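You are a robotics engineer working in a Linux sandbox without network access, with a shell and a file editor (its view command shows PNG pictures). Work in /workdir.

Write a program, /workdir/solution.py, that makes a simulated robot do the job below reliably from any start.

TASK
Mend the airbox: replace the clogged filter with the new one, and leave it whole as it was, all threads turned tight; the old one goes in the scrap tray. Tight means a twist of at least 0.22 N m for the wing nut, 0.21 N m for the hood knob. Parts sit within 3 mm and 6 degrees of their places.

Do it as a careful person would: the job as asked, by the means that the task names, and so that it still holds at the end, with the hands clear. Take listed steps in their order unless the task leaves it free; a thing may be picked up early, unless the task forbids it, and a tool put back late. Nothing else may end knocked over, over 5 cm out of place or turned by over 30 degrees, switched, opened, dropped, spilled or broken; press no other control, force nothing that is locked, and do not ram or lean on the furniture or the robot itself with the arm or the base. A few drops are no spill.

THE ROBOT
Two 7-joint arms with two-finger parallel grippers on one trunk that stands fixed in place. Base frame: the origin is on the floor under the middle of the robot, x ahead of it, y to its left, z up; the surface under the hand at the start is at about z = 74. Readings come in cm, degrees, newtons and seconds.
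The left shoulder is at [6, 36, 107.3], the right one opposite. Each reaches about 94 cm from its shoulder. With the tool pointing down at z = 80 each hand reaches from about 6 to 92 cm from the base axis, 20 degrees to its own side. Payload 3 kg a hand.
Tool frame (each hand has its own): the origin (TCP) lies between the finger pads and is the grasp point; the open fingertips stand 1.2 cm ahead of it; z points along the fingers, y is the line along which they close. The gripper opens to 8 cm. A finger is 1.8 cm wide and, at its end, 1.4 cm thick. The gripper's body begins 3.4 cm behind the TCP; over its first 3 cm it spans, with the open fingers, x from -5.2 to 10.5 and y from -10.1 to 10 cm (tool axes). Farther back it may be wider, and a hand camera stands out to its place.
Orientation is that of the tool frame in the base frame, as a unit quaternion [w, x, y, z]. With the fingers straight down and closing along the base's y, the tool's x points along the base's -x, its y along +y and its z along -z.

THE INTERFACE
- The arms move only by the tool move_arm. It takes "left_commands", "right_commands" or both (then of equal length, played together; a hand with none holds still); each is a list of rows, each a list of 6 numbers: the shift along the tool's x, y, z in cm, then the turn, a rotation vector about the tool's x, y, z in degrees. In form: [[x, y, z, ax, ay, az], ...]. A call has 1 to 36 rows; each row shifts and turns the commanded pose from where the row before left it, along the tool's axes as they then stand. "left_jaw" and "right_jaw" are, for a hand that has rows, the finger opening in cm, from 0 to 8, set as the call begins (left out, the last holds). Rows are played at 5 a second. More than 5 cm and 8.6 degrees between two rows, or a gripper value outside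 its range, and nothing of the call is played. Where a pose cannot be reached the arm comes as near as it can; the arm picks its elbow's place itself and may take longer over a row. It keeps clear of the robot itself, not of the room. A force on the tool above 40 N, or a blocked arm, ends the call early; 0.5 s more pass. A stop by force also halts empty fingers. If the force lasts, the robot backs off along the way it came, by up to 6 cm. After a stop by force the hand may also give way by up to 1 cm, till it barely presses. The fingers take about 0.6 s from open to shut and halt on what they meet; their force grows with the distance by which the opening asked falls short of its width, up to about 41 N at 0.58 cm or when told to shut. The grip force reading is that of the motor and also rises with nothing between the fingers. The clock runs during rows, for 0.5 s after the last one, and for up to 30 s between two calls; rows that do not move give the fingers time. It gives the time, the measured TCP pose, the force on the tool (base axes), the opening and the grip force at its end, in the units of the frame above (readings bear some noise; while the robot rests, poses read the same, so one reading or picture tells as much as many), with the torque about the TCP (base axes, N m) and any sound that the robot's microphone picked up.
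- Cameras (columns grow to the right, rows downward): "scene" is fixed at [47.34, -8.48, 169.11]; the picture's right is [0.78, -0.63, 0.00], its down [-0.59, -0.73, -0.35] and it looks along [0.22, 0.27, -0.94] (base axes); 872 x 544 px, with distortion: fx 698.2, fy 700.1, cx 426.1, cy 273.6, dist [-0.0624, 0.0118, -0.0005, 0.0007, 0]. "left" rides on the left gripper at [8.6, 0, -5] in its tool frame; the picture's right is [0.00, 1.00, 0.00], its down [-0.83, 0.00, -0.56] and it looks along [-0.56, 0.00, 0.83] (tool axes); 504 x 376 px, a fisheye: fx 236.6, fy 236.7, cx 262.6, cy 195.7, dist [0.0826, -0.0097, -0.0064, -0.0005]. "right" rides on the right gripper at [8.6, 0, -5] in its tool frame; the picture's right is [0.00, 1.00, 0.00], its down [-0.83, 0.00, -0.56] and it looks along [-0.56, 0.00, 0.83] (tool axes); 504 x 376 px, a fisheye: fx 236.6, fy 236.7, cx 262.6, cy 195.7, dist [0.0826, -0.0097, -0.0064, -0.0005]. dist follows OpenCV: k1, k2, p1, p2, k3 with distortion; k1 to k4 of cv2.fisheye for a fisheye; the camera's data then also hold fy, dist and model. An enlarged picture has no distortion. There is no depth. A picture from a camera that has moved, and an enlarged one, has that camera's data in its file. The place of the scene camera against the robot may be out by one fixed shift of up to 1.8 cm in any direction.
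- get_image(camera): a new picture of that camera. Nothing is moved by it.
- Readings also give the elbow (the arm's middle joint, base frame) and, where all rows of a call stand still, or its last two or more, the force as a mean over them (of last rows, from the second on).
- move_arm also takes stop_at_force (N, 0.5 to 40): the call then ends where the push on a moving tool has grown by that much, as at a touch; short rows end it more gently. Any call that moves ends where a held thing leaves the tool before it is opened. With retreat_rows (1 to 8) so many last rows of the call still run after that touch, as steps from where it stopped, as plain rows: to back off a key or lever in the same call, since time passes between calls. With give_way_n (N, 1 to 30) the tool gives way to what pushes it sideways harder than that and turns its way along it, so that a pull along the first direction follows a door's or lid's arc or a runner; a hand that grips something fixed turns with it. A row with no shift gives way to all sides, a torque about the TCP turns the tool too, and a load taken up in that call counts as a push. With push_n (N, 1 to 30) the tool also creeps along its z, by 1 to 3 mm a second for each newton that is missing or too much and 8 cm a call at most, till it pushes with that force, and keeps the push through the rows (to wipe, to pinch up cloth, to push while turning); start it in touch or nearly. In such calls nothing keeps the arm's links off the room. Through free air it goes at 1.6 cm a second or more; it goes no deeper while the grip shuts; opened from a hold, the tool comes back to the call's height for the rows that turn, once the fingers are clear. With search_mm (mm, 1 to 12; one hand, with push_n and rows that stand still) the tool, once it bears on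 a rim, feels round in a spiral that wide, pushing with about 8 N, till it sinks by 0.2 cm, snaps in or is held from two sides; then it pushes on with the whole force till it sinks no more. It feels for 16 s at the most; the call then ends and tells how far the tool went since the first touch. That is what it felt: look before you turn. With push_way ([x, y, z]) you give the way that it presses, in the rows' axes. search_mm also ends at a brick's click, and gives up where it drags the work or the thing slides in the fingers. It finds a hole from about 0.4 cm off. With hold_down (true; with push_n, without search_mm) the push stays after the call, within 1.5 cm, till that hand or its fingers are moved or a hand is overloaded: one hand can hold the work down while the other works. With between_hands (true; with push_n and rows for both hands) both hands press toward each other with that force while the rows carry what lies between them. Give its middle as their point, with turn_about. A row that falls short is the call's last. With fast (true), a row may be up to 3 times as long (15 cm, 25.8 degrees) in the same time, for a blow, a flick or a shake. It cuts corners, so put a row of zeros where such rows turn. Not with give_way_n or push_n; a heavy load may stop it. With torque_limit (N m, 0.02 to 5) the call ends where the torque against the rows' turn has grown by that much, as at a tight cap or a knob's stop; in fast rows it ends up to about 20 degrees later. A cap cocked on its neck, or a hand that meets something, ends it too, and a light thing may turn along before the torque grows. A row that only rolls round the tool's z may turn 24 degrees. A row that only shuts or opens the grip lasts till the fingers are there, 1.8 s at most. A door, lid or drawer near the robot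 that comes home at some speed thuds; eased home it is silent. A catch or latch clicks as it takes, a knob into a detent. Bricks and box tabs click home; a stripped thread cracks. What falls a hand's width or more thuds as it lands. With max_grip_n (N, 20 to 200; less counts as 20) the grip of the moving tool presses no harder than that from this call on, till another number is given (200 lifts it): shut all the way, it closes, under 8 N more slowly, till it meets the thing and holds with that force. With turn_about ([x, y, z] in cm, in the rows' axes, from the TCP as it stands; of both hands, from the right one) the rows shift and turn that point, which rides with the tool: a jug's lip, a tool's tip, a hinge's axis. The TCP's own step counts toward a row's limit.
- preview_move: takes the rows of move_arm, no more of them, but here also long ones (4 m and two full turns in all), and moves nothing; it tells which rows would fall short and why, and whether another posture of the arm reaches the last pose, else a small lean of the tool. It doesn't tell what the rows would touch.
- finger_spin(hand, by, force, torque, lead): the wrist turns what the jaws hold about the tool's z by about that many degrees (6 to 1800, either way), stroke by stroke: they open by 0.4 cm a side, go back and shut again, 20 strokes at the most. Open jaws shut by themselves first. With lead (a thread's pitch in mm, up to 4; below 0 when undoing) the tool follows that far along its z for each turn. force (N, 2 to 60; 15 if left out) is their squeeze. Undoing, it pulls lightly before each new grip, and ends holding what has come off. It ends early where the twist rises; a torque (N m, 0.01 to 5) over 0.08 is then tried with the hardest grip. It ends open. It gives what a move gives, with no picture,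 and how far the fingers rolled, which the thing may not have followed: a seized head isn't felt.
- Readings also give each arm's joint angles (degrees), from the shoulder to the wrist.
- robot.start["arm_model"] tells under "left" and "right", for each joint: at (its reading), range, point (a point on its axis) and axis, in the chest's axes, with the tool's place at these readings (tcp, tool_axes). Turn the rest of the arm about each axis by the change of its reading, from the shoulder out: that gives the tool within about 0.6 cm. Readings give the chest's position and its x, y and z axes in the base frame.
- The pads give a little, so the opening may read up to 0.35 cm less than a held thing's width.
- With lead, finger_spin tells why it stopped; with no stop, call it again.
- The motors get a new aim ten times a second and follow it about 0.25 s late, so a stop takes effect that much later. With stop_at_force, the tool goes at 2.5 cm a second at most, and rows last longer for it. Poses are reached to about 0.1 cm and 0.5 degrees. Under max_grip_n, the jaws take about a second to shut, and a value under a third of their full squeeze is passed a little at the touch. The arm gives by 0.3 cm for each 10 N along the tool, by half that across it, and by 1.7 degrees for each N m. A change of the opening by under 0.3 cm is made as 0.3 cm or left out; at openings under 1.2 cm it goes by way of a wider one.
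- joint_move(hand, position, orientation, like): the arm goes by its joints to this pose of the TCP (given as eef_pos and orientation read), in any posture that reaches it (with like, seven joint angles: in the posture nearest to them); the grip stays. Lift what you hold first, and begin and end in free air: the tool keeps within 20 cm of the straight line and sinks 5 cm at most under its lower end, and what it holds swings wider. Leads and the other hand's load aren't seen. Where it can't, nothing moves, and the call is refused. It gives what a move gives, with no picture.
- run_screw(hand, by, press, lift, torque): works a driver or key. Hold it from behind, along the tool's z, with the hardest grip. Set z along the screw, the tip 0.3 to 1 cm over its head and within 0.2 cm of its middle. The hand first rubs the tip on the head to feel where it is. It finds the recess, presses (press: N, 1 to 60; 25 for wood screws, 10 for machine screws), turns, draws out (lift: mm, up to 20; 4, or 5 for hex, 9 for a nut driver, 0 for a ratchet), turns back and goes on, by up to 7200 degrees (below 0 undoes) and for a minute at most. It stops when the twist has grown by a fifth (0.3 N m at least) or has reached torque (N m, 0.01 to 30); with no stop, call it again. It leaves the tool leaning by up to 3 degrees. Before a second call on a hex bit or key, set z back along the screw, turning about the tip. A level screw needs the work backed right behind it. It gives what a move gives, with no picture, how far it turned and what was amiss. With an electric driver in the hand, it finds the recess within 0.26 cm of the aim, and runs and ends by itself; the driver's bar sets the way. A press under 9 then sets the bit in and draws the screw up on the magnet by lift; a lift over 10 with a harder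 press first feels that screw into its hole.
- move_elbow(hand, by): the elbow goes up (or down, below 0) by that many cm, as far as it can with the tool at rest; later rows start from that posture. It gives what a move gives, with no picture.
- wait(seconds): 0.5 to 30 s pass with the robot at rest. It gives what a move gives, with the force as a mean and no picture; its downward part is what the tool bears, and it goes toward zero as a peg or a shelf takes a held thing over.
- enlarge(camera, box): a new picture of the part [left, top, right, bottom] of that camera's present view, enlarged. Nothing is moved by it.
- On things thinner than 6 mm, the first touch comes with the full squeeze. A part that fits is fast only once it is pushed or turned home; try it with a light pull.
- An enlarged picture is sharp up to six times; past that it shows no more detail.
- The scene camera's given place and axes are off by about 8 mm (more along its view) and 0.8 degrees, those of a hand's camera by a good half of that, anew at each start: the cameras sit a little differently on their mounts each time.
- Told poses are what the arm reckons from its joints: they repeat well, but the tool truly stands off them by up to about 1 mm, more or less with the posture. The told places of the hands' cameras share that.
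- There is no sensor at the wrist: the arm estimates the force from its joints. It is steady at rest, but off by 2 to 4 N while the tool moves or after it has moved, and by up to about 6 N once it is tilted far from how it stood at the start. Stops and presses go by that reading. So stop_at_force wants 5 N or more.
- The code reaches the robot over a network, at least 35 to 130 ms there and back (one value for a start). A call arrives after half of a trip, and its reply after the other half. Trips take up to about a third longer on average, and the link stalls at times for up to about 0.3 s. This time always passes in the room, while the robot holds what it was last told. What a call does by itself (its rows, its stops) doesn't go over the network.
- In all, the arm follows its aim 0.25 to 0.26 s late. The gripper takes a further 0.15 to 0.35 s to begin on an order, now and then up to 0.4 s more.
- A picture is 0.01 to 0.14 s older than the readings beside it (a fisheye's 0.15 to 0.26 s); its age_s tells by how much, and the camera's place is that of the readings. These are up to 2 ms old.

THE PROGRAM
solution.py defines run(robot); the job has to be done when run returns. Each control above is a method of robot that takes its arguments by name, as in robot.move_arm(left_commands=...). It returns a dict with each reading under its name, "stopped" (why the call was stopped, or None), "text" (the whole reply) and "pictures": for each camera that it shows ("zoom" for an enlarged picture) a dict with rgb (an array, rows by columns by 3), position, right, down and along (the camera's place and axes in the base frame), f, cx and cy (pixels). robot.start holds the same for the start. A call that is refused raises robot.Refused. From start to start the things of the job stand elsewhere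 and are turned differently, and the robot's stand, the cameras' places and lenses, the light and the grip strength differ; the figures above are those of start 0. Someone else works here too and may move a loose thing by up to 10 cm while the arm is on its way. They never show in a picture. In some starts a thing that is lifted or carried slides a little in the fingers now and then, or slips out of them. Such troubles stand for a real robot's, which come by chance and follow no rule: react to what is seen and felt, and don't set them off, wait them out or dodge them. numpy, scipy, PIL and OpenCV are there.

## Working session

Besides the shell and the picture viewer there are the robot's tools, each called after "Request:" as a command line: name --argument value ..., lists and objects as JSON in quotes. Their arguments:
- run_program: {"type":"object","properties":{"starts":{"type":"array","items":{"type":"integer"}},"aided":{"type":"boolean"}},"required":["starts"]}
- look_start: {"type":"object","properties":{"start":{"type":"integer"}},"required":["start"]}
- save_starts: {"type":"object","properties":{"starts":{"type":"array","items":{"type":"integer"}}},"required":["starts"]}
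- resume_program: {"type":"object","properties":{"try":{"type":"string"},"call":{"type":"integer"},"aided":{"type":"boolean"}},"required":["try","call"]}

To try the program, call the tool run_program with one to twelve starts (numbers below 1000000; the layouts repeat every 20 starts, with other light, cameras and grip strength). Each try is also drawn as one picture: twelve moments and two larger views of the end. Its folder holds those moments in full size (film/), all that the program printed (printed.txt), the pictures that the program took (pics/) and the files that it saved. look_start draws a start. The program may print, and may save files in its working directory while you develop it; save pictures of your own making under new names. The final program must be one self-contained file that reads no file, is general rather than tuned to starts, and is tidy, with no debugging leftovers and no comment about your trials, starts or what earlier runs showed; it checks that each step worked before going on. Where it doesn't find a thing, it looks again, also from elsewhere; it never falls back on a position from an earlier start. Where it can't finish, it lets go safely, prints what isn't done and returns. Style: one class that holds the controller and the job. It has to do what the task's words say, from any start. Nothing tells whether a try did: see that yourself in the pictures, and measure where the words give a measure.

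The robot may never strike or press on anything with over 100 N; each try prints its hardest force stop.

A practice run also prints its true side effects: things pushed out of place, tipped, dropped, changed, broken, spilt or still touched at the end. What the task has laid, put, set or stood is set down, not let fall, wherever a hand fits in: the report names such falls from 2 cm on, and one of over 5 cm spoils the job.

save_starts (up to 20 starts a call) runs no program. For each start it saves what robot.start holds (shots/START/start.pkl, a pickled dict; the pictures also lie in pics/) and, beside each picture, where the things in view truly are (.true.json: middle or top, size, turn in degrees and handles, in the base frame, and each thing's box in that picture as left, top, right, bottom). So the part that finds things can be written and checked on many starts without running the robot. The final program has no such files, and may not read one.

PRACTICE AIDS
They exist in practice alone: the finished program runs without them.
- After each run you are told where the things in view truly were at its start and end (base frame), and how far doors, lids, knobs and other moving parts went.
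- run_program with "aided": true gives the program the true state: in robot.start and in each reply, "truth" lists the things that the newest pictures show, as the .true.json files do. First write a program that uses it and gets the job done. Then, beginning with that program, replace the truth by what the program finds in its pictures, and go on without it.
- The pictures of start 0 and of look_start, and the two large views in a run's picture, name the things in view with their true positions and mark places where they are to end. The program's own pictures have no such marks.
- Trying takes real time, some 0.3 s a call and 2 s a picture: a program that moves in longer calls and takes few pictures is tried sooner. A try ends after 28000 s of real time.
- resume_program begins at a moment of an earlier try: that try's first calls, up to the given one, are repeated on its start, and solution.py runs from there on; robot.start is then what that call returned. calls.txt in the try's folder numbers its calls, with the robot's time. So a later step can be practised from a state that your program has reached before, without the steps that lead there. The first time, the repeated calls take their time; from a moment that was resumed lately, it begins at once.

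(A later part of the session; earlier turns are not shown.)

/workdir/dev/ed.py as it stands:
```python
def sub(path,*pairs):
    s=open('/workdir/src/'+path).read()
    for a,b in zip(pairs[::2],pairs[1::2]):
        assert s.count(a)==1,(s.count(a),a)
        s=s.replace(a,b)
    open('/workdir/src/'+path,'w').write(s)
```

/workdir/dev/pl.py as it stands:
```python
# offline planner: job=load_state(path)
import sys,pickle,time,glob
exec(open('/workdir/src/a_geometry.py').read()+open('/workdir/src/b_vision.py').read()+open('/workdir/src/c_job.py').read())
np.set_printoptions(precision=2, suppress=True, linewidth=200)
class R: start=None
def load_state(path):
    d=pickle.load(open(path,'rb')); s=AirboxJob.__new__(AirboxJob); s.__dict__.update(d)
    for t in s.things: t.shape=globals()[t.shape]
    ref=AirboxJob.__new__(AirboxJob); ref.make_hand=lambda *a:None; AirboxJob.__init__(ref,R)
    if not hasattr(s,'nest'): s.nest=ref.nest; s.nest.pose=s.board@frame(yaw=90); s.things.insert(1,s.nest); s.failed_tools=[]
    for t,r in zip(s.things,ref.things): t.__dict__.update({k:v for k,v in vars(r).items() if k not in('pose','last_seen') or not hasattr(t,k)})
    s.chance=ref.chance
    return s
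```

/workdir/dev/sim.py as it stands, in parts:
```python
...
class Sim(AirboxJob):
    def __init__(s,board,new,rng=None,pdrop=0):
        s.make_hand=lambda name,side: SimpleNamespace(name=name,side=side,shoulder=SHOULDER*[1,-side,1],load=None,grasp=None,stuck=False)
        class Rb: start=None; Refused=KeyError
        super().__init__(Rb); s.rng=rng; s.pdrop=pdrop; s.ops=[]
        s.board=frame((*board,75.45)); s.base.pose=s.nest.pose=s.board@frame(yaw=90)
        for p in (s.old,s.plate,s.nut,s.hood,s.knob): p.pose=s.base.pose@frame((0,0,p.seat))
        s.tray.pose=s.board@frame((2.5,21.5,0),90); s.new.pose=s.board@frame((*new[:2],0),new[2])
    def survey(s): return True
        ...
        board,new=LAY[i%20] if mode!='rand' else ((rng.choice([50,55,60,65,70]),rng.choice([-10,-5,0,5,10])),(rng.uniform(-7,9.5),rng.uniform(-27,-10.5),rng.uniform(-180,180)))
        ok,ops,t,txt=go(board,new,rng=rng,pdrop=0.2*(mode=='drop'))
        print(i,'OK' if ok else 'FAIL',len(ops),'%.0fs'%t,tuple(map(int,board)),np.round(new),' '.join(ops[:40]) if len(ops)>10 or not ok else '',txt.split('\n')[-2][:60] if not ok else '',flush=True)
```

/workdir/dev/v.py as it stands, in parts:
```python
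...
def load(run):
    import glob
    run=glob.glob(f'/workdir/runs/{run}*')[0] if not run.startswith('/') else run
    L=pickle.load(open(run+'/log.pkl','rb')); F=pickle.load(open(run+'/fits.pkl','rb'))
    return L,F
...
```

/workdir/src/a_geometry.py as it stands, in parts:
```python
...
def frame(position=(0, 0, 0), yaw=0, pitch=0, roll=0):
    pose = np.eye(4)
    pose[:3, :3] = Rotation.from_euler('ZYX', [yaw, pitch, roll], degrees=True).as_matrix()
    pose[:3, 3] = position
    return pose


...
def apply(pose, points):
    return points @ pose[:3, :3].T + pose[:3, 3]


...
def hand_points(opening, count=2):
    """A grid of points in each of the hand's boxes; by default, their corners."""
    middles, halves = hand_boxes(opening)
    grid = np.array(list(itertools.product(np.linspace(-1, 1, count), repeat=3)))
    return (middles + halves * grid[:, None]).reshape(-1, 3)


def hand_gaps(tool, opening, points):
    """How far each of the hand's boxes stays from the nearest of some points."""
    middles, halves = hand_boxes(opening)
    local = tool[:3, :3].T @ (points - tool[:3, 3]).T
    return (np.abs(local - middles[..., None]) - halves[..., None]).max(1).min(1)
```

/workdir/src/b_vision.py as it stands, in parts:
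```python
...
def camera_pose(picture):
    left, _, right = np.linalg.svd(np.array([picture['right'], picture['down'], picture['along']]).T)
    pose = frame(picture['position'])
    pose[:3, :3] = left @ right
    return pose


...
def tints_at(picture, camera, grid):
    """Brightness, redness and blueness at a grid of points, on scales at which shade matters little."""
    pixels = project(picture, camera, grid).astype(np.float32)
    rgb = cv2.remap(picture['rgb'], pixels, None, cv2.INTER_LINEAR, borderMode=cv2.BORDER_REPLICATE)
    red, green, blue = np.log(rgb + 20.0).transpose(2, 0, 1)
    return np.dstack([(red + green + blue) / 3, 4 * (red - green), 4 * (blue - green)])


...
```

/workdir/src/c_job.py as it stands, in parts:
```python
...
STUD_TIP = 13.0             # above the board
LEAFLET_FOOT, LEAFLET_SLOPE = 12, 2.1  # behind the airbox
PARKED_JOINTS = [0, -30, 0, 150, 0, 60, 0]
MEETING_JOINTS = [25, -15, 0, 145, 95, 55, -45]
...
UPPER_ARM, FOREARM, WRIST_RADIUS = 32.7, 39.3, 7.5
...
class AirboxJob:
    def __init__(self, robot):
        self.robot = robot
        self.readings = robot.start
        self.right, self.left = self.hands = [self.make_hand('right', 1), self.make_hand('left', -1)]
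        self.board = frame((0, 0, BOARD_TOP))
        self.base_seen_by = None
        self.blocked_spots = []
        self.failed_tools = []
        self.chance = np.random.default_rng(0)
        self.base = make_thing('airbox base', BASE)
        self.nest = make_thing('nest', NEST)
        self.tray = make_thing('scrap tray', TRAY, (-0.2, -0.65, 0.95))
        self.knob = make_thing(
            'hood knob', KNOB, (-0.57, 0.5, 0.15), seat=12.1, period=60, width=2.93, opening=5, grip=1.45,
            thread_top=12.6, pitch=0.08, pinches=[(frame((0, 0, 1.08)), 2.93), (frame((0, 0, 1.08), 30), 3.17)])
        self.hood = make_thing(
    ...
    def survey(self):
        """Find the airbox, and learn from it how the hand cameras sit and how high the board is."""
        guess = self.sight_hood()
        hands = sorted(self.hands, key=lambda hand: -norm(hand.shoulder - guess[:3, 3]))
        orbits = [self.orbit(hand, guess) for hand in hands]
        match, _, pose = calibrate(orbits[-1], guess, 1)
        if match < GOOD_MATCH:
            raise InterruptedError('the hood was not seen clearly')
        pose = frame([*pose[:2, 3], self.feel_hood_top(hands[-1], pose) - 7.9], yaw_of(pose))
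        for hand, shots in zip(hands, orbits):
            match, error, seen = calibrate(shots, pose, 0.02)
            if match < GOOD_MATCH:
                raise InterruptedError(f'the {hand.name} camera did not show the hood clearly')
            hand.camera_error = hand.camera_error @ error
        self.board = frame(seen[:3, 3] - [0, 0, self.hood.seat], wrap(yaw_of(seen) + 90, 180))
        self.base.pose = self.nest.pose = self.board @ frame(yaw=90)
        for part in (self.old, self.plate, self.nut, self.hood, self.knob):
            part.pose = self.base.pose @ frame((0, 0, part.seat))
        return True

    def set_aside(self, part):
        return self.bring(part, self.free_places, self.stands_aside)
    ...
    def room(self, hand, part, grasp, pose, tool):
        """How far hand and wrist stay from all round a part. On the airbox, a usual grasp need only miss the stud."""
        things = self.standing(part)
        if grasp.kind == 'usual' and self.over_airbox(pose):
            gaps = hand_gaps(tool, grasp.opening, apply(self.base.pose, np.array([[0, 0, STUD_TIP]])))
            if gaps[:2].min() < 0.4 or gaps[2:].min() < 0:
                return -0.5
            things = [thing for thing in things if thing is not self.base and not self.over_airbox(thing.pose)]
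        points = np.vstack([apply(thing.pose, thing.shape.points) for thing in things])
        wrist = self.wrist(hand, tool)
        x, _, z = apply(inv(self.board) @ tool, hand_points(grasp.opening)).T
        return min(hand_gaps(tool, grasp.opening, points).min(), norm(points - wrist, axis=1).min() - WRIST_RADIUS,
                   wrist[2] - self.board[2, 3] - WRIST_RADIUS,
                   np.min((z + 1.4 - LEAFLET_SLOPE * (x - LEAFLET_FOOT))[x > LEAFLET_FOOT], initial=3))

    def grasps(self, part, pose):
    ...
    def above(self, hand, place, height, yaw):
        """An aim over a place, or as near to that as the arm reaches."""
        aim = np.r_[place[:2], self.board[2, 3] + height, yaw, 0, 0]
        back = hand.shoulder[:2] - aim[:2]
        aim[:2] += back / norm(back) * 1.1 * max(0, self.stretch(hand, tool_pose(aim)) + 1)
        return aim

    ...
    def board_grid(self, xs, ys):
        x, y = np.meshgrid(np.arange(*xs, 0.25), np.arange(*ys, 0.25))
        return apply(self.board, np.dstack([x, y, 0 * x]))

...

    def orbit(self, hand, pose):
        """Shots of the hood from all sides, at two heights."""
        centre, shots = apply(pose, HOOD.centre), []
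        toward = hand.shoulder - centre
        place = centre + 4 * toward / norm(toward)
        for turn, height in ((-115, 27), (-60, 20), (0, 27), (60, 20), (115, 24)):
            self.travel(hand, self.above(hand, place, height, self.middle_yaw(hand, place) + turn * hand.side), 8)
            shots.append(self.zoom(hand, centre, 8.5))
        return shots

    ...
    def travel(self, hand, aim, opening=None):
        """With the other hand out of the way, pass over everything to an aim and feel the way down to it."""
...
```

View /tmp/m1.png

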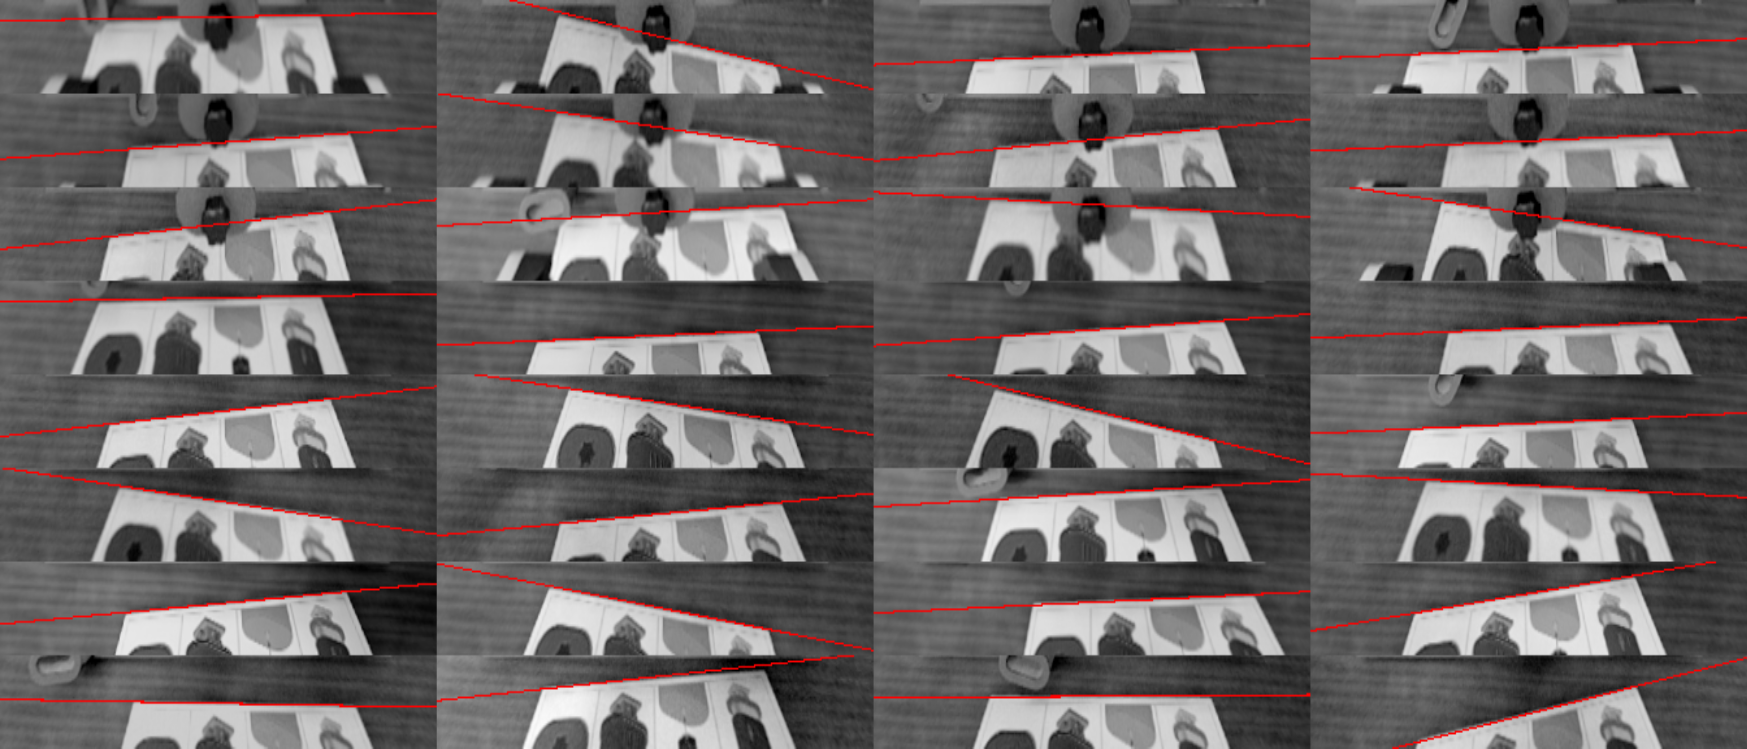

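```bash
cd /workdir; python3 - <<'E'
exec(open('/workdir/dev/ed.py').read())
sub('c_job.py',
"LEAFLET_FOOT, LEAFLET_SLOPE = 12, 2.1  # behind the airbox\n","PAPER_TINT = (0.42, 0.54, 0.03)\n",
'''        self.base_seen_by = None
        self.blocked_spots = []
''','''        self.leaflet = np.zeros((0, 3))
        self.base_seen_by = None
        self.blocked_spots = []
''',
'''            part.pose = self.base.pose @ frame((0, 0, part.seat))
        return True
''','''            part.pose = self.base.pose @ frame((0, 0, part.seat))
        self.leaflet = self.sight_leaflet(hands[-1])
        return True
''',
'''        points = np.vstack([apply(thing.pose, thing.shape.points) for thing in things])
        wrist = self.wrist(hand, tool)
        x, _, z = apply(inv(self.board) @ tool, hand_points(grasp.opening)).T
        return min(hand_gaps(tool, grasp.opening, points).min(), norm(points - wrist, axis=1).min() - WRIST_RADIUS,
                   wrist[2] - self.board[2, 3] - WRIST_RADIUS,
                   np.min((z + 1.4 - LEAFLET_SLOPE * (x - LEAFLET_FOOT))[x > LEAFLET_FOOT], initial=3))
''','''        points = np.vstack([self.leaflet] + [apply(thing.pose, thing.shape.points) for thing in things])
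        wrist = self.wrist(hand, tool)
        return min(hand_gaps(tool, grasp.opening, points).min(), norm(points - wrist, axis=1).min() - WRIST_RADIUS,
                   wrist[2] - self.board[2, 3] - WRIST_RADIUS)
''',
'''    def orbit(self, hand, pose):
''','''    def sight_leaflet(self, hand):
        """Points just before the leaflet, which leans back from the front edge of what is white behind the board."""
        self.travel(hand, self.above(hand, self.board[:3, 3], 28, 0), 8)
        picture, table = self.picture(hand.name), self.board_grid((10, 22), (-42, 42))[::4] - [0, 0, 1.4]
        camera = camera_pose(picture) @ hand.camera_error
        board = np.median(tints_at(picture, camera, self.board_grid((-15, 8), (-30, 30))), axis=(0, 1))
        white = norm(tints_at(picture, camera, table) - board - PAPER_TINT, axis=2) < 0.45
        foot = table[np.arange(len(table)), white.argmax(1)][white.any(1)]
        return np.vstack([foot + [height / 2 - 0.7, 0, height] for height in range(27)])

    def orbit(self, hand, pose):
''')
E
cat > dev/lf2.py <<'E'
exec(open('/workdir/dev/pl.py').read())
W=pickle.load(open('/tmp/first.pkl','rb'))
s=load_state('/workdir/runs/035_start41/state_0374.pkl'); s.travel=lambda *a:None; out={}
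for e in W:
    pic=dict(e['pic']); pic['rgb']=cv2.imdecode(pic['png'],1); s.board=e['board']; s.picture=lambda n:pic
    h=s.left if e['hand']=='left' else s.right; h.camera_error=inv(camera_pose(pic))@e['camera']
    P=s.sight_leaflet(h); foot=P[:len(P)//27]; lf=e['leaf']; loc=apply(inv(frame([*lf['centre'][:2],74],lf['yaw']+90)),foot); ins=abs(loc[:,1])<20.5
    print(e['run'],len(foot),'inside',ins.sum(),np.percentile(loc[ins,0]+9.65,[0,50,90,100]),'outside',np.round(loc[~ins,1]),np.round(loc[~ins,0]+9.65))
    if e['run']>'035': out[int(e['run'][-2:])%20]=P-s.board[:3,3]
pickle.dump(out,open('/tmp/leaf.pkl','wb')); print(sorted(out))
E
python3 dev/lf2.py | cut -c1-260
```

```text
033_start41 49 inside 36 [-0.54 -0.14  5.07  7.62] outside [-31. -30. -29. -25. -24. -23. -22. -21.  21.  22.  23.  30.  31.] [7. 7. 7. 6. 4. 2. 2. 1. 1. 3. 6. 8. 8.]
033_start42 46 inside 40 [-0.6  -0.13  1.51  2.1 ] outside [-23. -23. -22. -22. -21.  21.] [ 8.  6.  3.  1. -0. -0.]
033_start43 45 inside 41 [-0.76 -0.49 -0.35 -0.23] outside [-31. -21.  21.  22.] [-9.  0. -1.  0.]
033_start44 49 inside 41 [-7.97 -0.5  -0.32  0.09] outside [-30. -27. -25. -23. -22.  21.  22.  22.] [-8. -8. -8.  3.  0. -1.  1.  3.]
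033_start45 46 inside 41 [-0.73 -0.54 -0.38  0.16] outside [-22. -21.  21.  22.  23.] [ 2. -1. -0.  1.  4.]
033_start46 44 inside 38 [-1.   -0.36  1.71  4.45] outside [-23. -23. -22. -21.  21.  22.] [ 7.  5.  2. -0. -1.  1.]
033_start47 47 inside 41 [-0.76 -0.55  0.03  1.  ] outside [-25. -22. -21.  21.  22.  23.] [-8.  1. -1. -0.  2.  4.]
033_start48 46 inside 41 [-0.62 -0.33 -0.19  0.32] outside [-22. -21.  21.  22.  23.] [ 2. -0.  0.  2.  4.]
033_start49 43 inside 37 [-0.7  -0.54  1.4   2.26] outside [-22. -21.  21.  22.  23.  23.] [ 2. -0. -1.  1.  4.  6.]
033_start50 59 inside 40 [-4.71 -0.26  2.44  6.15] outside [-36. -35. -34. -33. -32. -31. -30. -29. -28. -24. -23. -22. -21.  21.  22.  22.  23.  24.  25.] [-7. -5. -5. -5. -5. -5. -5. -5. -5.  6.  2.  1.  0. -0.  1.  3.  5.  6.  7.]
033_start51 43 inside 35 [-0.51 -0.31  5.4   7.52] outside [-24. -23. -22. -21.  21.  22.  23.  24.] [ 8.  5.  3.  0. -0.  0.  3.  5.]
033_start52 53 inside 38 [-4.47 -0.24  2.07  2.55] outside [-38. -34. -33. -32. -31. -30. -29. -24. -23. -22. -22. -21.  22.  23.  24.] [-0. 10. 10. -1. -1. -1. -1.  8.  5.  3. -0. -1.  1.  3.  3.]
035_start41 51 inside 41 [-0.54 -0.33 -0.19 -0.17] outside [-26. -25. -24. -23. -22. -21.  21.  22.  23.  24.] [ 7.  5.  3.  1.  0. -0.  1.  2.  4.  7.]
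035_start43 45 inside 41 [-0.62 -0.4  -0.26 -0.21] outside [-21.  21.  22.  23.] [-0. -0.  0.  2.]
035_start45 47 inside 41 [-0.73 -0.52 -0.4  -0.35] outside [-22. -21.  21.  22.  23.  24.] [ 2. -1. -0.  1.  3.  4.]
035_start48 47 inside 41 [-0.58 -0.36 -0.18 -0.07] outside [-22. -21.  21.  22.  23.  24.] [ 1. -0.  0.  1.  3.  5.]
035_start49 48 inside 41 [-0.67 -0.57 -0.48 -0.4 ] outside [-22. -21.  21.  22.  23.  24.  24.] [ 2. -0. -1.  1.  3.  5.  7.]
035_start52 49 inside 41 [-0.69 -0.3  -0.13 -0.05] outside [-38. -24. -23. -23. -22. -21.  22.  23.] [-1.  7.  5.  2.  0. -1.  1.  2.]
036_start42 48 inside 40 [-0.56 -0.27 -0.08  0.02] outside [-24. -24. -23. -22. -22. -21.  21.  22.] [ 9.  7.  5.  2.  0. -0. -0.  1.]
036_start44 46 inside 40 [-8.52 -0.49 -0.37 -0.32] outside [-23. -22. -21.  21.  21.  22.] [ 2. -0. -1. -0.  0.  2.]
036_start46 49 inside 41 [-0.89 -0.54 -0.32 -0.24] outside [-24. -24. -23. -22. -21.  21.  22.  23.] [ 7.  5.  3.  1. -0. -1.  1.  3.]
036_start47 47 inside 41 [-0.82 -0.55 -0.4  -0.3 ] outside [-22. -21.  21.  22.  23.  24.] [ 1. -1. -0.  1.  3.  5.]
036_start50 53 inside 41 [-0.77 -0.45 -0.18 -0.08] outside [-36. -33. -29. -24. -23. -21.  21.  22.  22.  23.  24.  25.] [-7. -5. -6.  4.  2. -0. -0.  1.  2.  4.  6.  7.]
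036_start51 51 inside 40 [-0.52 -0.35 -0.26 -0.2 ] outside [-25. -24. -23. -22. -21. -21.  21.  22.  23.  24.  25.] [ 8.  6.  4.  2.  0. -0. -0.  0.  2.  4.  5.]
038_start53 48 inside 41 [-7.74 -0.51 -0.41 -0.37] outside [-23. -22.  21.  22.  22.  23.  24.] [ 2. -0. -1.  1.  2.  4.  6.]
038_start54 49 inside 41 [-7.24 -0.43 -0.35 -0.31] outside [-35. -33. -24. -23. -23. -22. -21.  22.] [-3. -2.  7.  5.  3.  1. -1.  0.]
038_start55 48 inside 41 [-0.83 -0.62 -0.41 -0.27] outside [-22. -21.  21.  22.  23.  24.  25.] [ 1. -1. -0.  1.  2.  4.  5.]
038_start56 49 inside 40 [-0.73 -0.5  -0.38 -0.28] outside [-23. -22. -21.  21.  22.  22.  23.  24.  25.] [ 1. -0. -1. -0.  1.  3.  5.  7.  9.]
038_start57 47 inside 41 [-0.72 -0.57 -0.48 -0.41] outside [-23. -22. -21.  21.  22.  23.] [ 4.  1. -1. -0.  1.  3.]
038_start58 51 inside 41 [-0.9  -0.31  0.2   0.5 ] outside [-32. -24. -23. -22. -21.  21.  22.  23.  24.  25.] [-6.  4.  2. -0. -1.  1.  2.  4.  6.  8.]
038_start59 48 inside 41 [-0.63 -0.53 -0.2  -0.18] outside [-24. -23. -22. -21.  21.  22.  23.] [ 4.  2. -0. -1.  0.  2.  4.]
038_start80 41 inside 36 [-0.89 -0.64 -0.49 -0.42] outside [21. 21. 22. 23. 23.] [-0.  0.  2.  4.  6.]
[0, 1, 2, 3, 4, 5, 6, 7, 8, 9, 10, 11, 12, 13, 14, 15, 16, 17, 18, 19]
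```

```bash
cd /workdir; python3 - <<'E'
exec(open('/workdir/dev/ed.py').read())
sub('c_job.py',
'''self.board_grid((10, 22), (-42, 42))[::4] - [0, 0, 1.4]''','''self.board_grid((11, 24), (-42, 42)) - [0, 0, 1.4]''',
'''        foot = table[np.arange(len(table)), white.argmax(1)][white.any(1)]
''','''        _, patches = cv2.connectedComponents(np.uint8(white))
        white &= patches == np.bincount(patches[white], minlength=1).argmax()
        foot = table[np.arange(len(table)), white.argmax(1)][white.any(1)][::4]
''')
E
python3 dev/lf2.py | cut -c1-200 | tail -21
python3 - <<'E'
s=open('/workdir/dev/sim.py').read()
s=s.replace("def __init__(s,board,new,rng=None,pdrop=0):","def __init__(s,board,new,rng=None,pdrop=0,leaf=0):").replace("        s.tray.pose=","        s.leaflet=pickle.load(open('/tmp/leaf.pkl','rb'))[leaf]+s.board[:3,3]\n        s.tray.pose=").replace("rng=rng,pdrop","rng=rng,leaf=i%20,pdrop")
open('/workdir/dev/sim.py','w').write(s)
E
(OMP_NUM_THREADS=1 python3 dev/sim.py lay 0 10 > /tmp/s1.txt 2>&1 & OMP_NUM_THREADS=1 python3 dev/sim.py lay 10 20 > /tmp/s2.txt 2>&1; wait); cat /tmp/s1.txt /tmp/s2.txt | cut -c1-700
```

```text
035_start41 54 inside 41 [-0.52 -0.33 -0.19 -0.16] outside [-27. -26. -25. -24. -23. -22. -21.  21.  22.  23.  24.  25.  26.] [ 9.  8.  6.  4.  2.  0. -0. -0.  1.  4.  6.  8. 10.]
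035_start43 47 inside 41 [-0.61 -0.4  -0.27 -0.21] outside [-23. -22. -21.  21.  22.  23.] [ 4.  1. -0. -0.  1.  3.]
035_start45 49 inside 41 [-0.73 -0.52 -0.4  -0.35] outside [-23. -22. -21.  21.  22.  23.  24.  25.] [ 4.  2. -1. -0.  1.  3.  4.  6.]
035_start48 49 inside 41 [-0.62 -0.36 -0.17 -0.04] outside [-23. -22. -21.  21.  22.  23.  24.  25.] [ 5.  2. -0. -0.  1.  3.  4.  6.]
035_start49 50 inside 41 [-0.69 -0.54 -0.45 -0.44] outside [-24. -23. -22. -21.  21.  22.  23.  24.  25.] [ 5.  3.  0. -1. -0.  2.  4.  6.  8.]
035_start52 51 inside 41 [-0.64 -0.3  -0.13 -0.06] outside [-25. -24. -24. -23. -22. -21.  21.  22.  23.  25.] [10.  8.  6.  3.  1. -1. -0.  1.  3.  5.]
036_start42 50 inside 40 [-0.55 -0.29 -0.08  0.03] outside [-25. -24. -24. -23. -23. -22. -21.  21.  22.  23.] [11.  9.  7.  5.  3.  1. -0. -1.  1.  2.]
036_start44 49 inside 41 [-0.68 -0.5  -0.36 -0.29] outside [-24. -23. -22. -21.  21.  22.  23.  24.] [ 5.  3.  0. -1. -0.  2.  4.  6.]
036_start46 51 inside 40 [-0.86 -0.54 -0.32 -0.21] outside [-26. -25. -24. -23. -22. -22. -21.  21.  22.  23.  24.] [10.  8.  6.  4.  2.  0. -0. -1. -0.  2.  4.]
036_start47 49 inside 41 [-0.82 -0.55 -0.4  -0.3 ] outside [-23. -22. -21.  21.  22.  23.  24.  25.] [ 4.  1. -1. -0.  1.  3.  5.  6.]
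036_start50 52 inside 41 [-0.78 -0.45 -0.15 -0.04] outside [-25. -24. -23. -22. -21.  21.  22.  23.  24.  25.  26.] [ 7.  5.  2. -0. -1.  0.  2.  4.  5.  7.  9.]
036_start51 53 inside 41 [-0.51 -0.35 -0.25 -0.19] outside [-26. -25. -24. -24. -23. -22. -21.  21.  22.  23.  24.  26.] [10.  8.  6.  4.  2.  1. -0. -0.  1.  3.  5.  7.]
038_start53 50 inside 41 [-0.67 -0.53 -0.43 -0.4 ] outside [-24. -22. -21.  21.  22.  23.  23.  24.  25.] [ 4.  2. -0. -1.  1.  3.  4.  6.  8.]
038_start54 49 inside 41 [-0.61 -0.43 -0.32 -0.28] outside [-25. -24. -24. -23. -22. -21.  21.  23.] [ 9.  7.  5.  3.  1. -0. -0.  2.]
038_start55 50 inside 41 [-0.83 -0.62 -0.41 -0.27] outside [-23. -22. -21.  21.  22.  23.  24.  25.  26.] [ 5.  1. -1. -0.  1.  2.  4.  5.  7.]
038_start56 51 inside 41 [-0.65 -0.51 -0.32 -0.19] outside [-24. -23. -22. -21.  21.  22.  23.  24.  24.  25.] [ 4.  2. -0. -1.  1.  2.  4.  6.  8. 10.]
038_start57 49 inside 41 [-0.72 -0.58 -0.48 -0.43] outside [-24. -23. -22. -21.  21.  22.  23.  24.] [ 6.  3.  0. -1. -0.  1.  3.  5.]
038_start58 53 inside 41 [-0.86 -0.28  0.16  0.46] outside [-26. -25. -24. -22. -21.  21.  22.  23.  23.  24.  25.  26.] [ 7.  5.  3.  1. -1.  1.  2.  3.  5.  7.  9. 11.]
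038_start59 50 inside 41 [-0.63 -0.53 -0.2  -0.18] outside [-25. -24. -22. -21.  21.  22.  23.  23.  24.] [ 6.  4.  2. -1. -0.  1.  3.  5.  7.]
038_start80 48 inside 40 [-0.96 -0.65 -0.49 -0.37] outside [-22. -21.  21.  22.  22.  23.  24.  24.] [ 0. -1. -0.  1.  3.  5.  6.  9.]
[0, 1, 2, 3, 4, 5, 6, 7, 8, 9, 10, 11, 12, 13, 14, 15, 16, 17, 18, 19]
0 OK 10 12s (65, 10) [ -6. -17. -41.]  
1 OK 11 12s (50, -10) [   6.  -20. -164.] knob:l(-12,0,60|0) hood:r(-12,-25,0|0) nut:r(-12,10,0|0) plate:l(-12,20,180|0) old:l(2,22,-150|0) new:r(0,-10,-90|0) new:r plate:l nut:r hood:r knob:l 
2 OK 10 10s (70, -5) [ -5. -21.  70.]  
3 OK 10 8s (70, 5) [ -0. -14. -30.]  
4 OK 10 8s (70, 5) [  7. -13. 151.]  
5 OK 10 9s (60, -10) [   5.  -12. -179.]  
6 OK 10 8s (70, -10) [ -0. -16. -80.]  
7 OK 10 10s (50, -5) [  4. -26.  12.]  
8 OK 10 8s (70, -10) [  -4.  -18. -125.]  
9 OK 10 10s (50, -5) [ -4. -20. -34.]  
10 OK 11 12s (60, 10) [  8. -18.  99.] knob:r(-12,0,120|0) hood:r(-12,-20,0|0) nut:l(-12,10,180|0) plate:l(-12,20,180|0) old:l(2,22,30|0) new:r-pinch(0,-25,90|0) new:r plate:l nut:l hood:r knob:r 
11 OK 10 9s (65, -5) [ -1. -21. 124.]  
12 OK 10 8s (70, 5) [ -4. -20.  91.]  
13 OK 10 8s (70, 0) [  2. -23. -97.]  
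14 OK 10 9s (60, 10) [ -3. -16.  12.]  
15 OK 10 9s (65, 5) [  4. -13.  66.]  
16 OK 10 10s (65, 0) [ -5. -15. -34.]  
17 OK 10 9s (55, 5) [  9. -26.  95.]  
18 OK 10 9s (55, 5) [  1. -16. 103.]  
19 OK 10 10s (50, -10) [  9. -11.  75.]  
```

```bash
cd /workdir; wc -l src/*.py; cat dev/mk.sh; awk 'length>120{print FILENAME": "FNR": "length}' src/*.py; ls runs | tail -20
```

```text
  208 src/a_geometry.py
  261 src/b_vision.py
 1103 src/c_job.py
  117 src/d_dev.py
 1689 total
#!/bin/bash
# mk.sh final | dev [python lines appended]
cd /workdir
cat src/a_geometry.py src/b_vision.py src/c_job.py > solution.py
if [ "$1" != final ]; then cat src/d_dev.py >> solution.py; shift; for l in "$@"; do echo "$l" >> solution.py; done; fi
python3 -m py_compile solution.py && wc -l solution.py
src/c_job.py: 313: 121
src/d_dev.py: 16: 141
src/d_dev.py: 17: 142
src/d_dev.py: 23: 164
src/d_dev.py: 26: 134
src/d_dev.py: 27: 152
src/d_dev.py: 42: 206
src/d_dev.py: 45: 149
src/d_dev.py: 46: 153
src/d_dev.py: 48: 176
src/d_dev.py: 51: 207
src/d_dev.py: 56: 157
src/d_dev.py: 76: 159
src/d_dev.py: 82: 178
src/d_dev.py: 84: 287
src/d_dev.py: 103: 154
src/d_dev.py: 105: 128
src/d_dev.py: 109: 372
src/d_dev.py: 111: 163
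035_start43
035_start45
035_start48
035_start49
035_start52
036_start42
036_start44
036_start46
036_start47
036_start50
036_start51
037_start42
038_start53
038_start54
038_start55
038_start56
038_start57
038_start58
038_start59
038_start80
```

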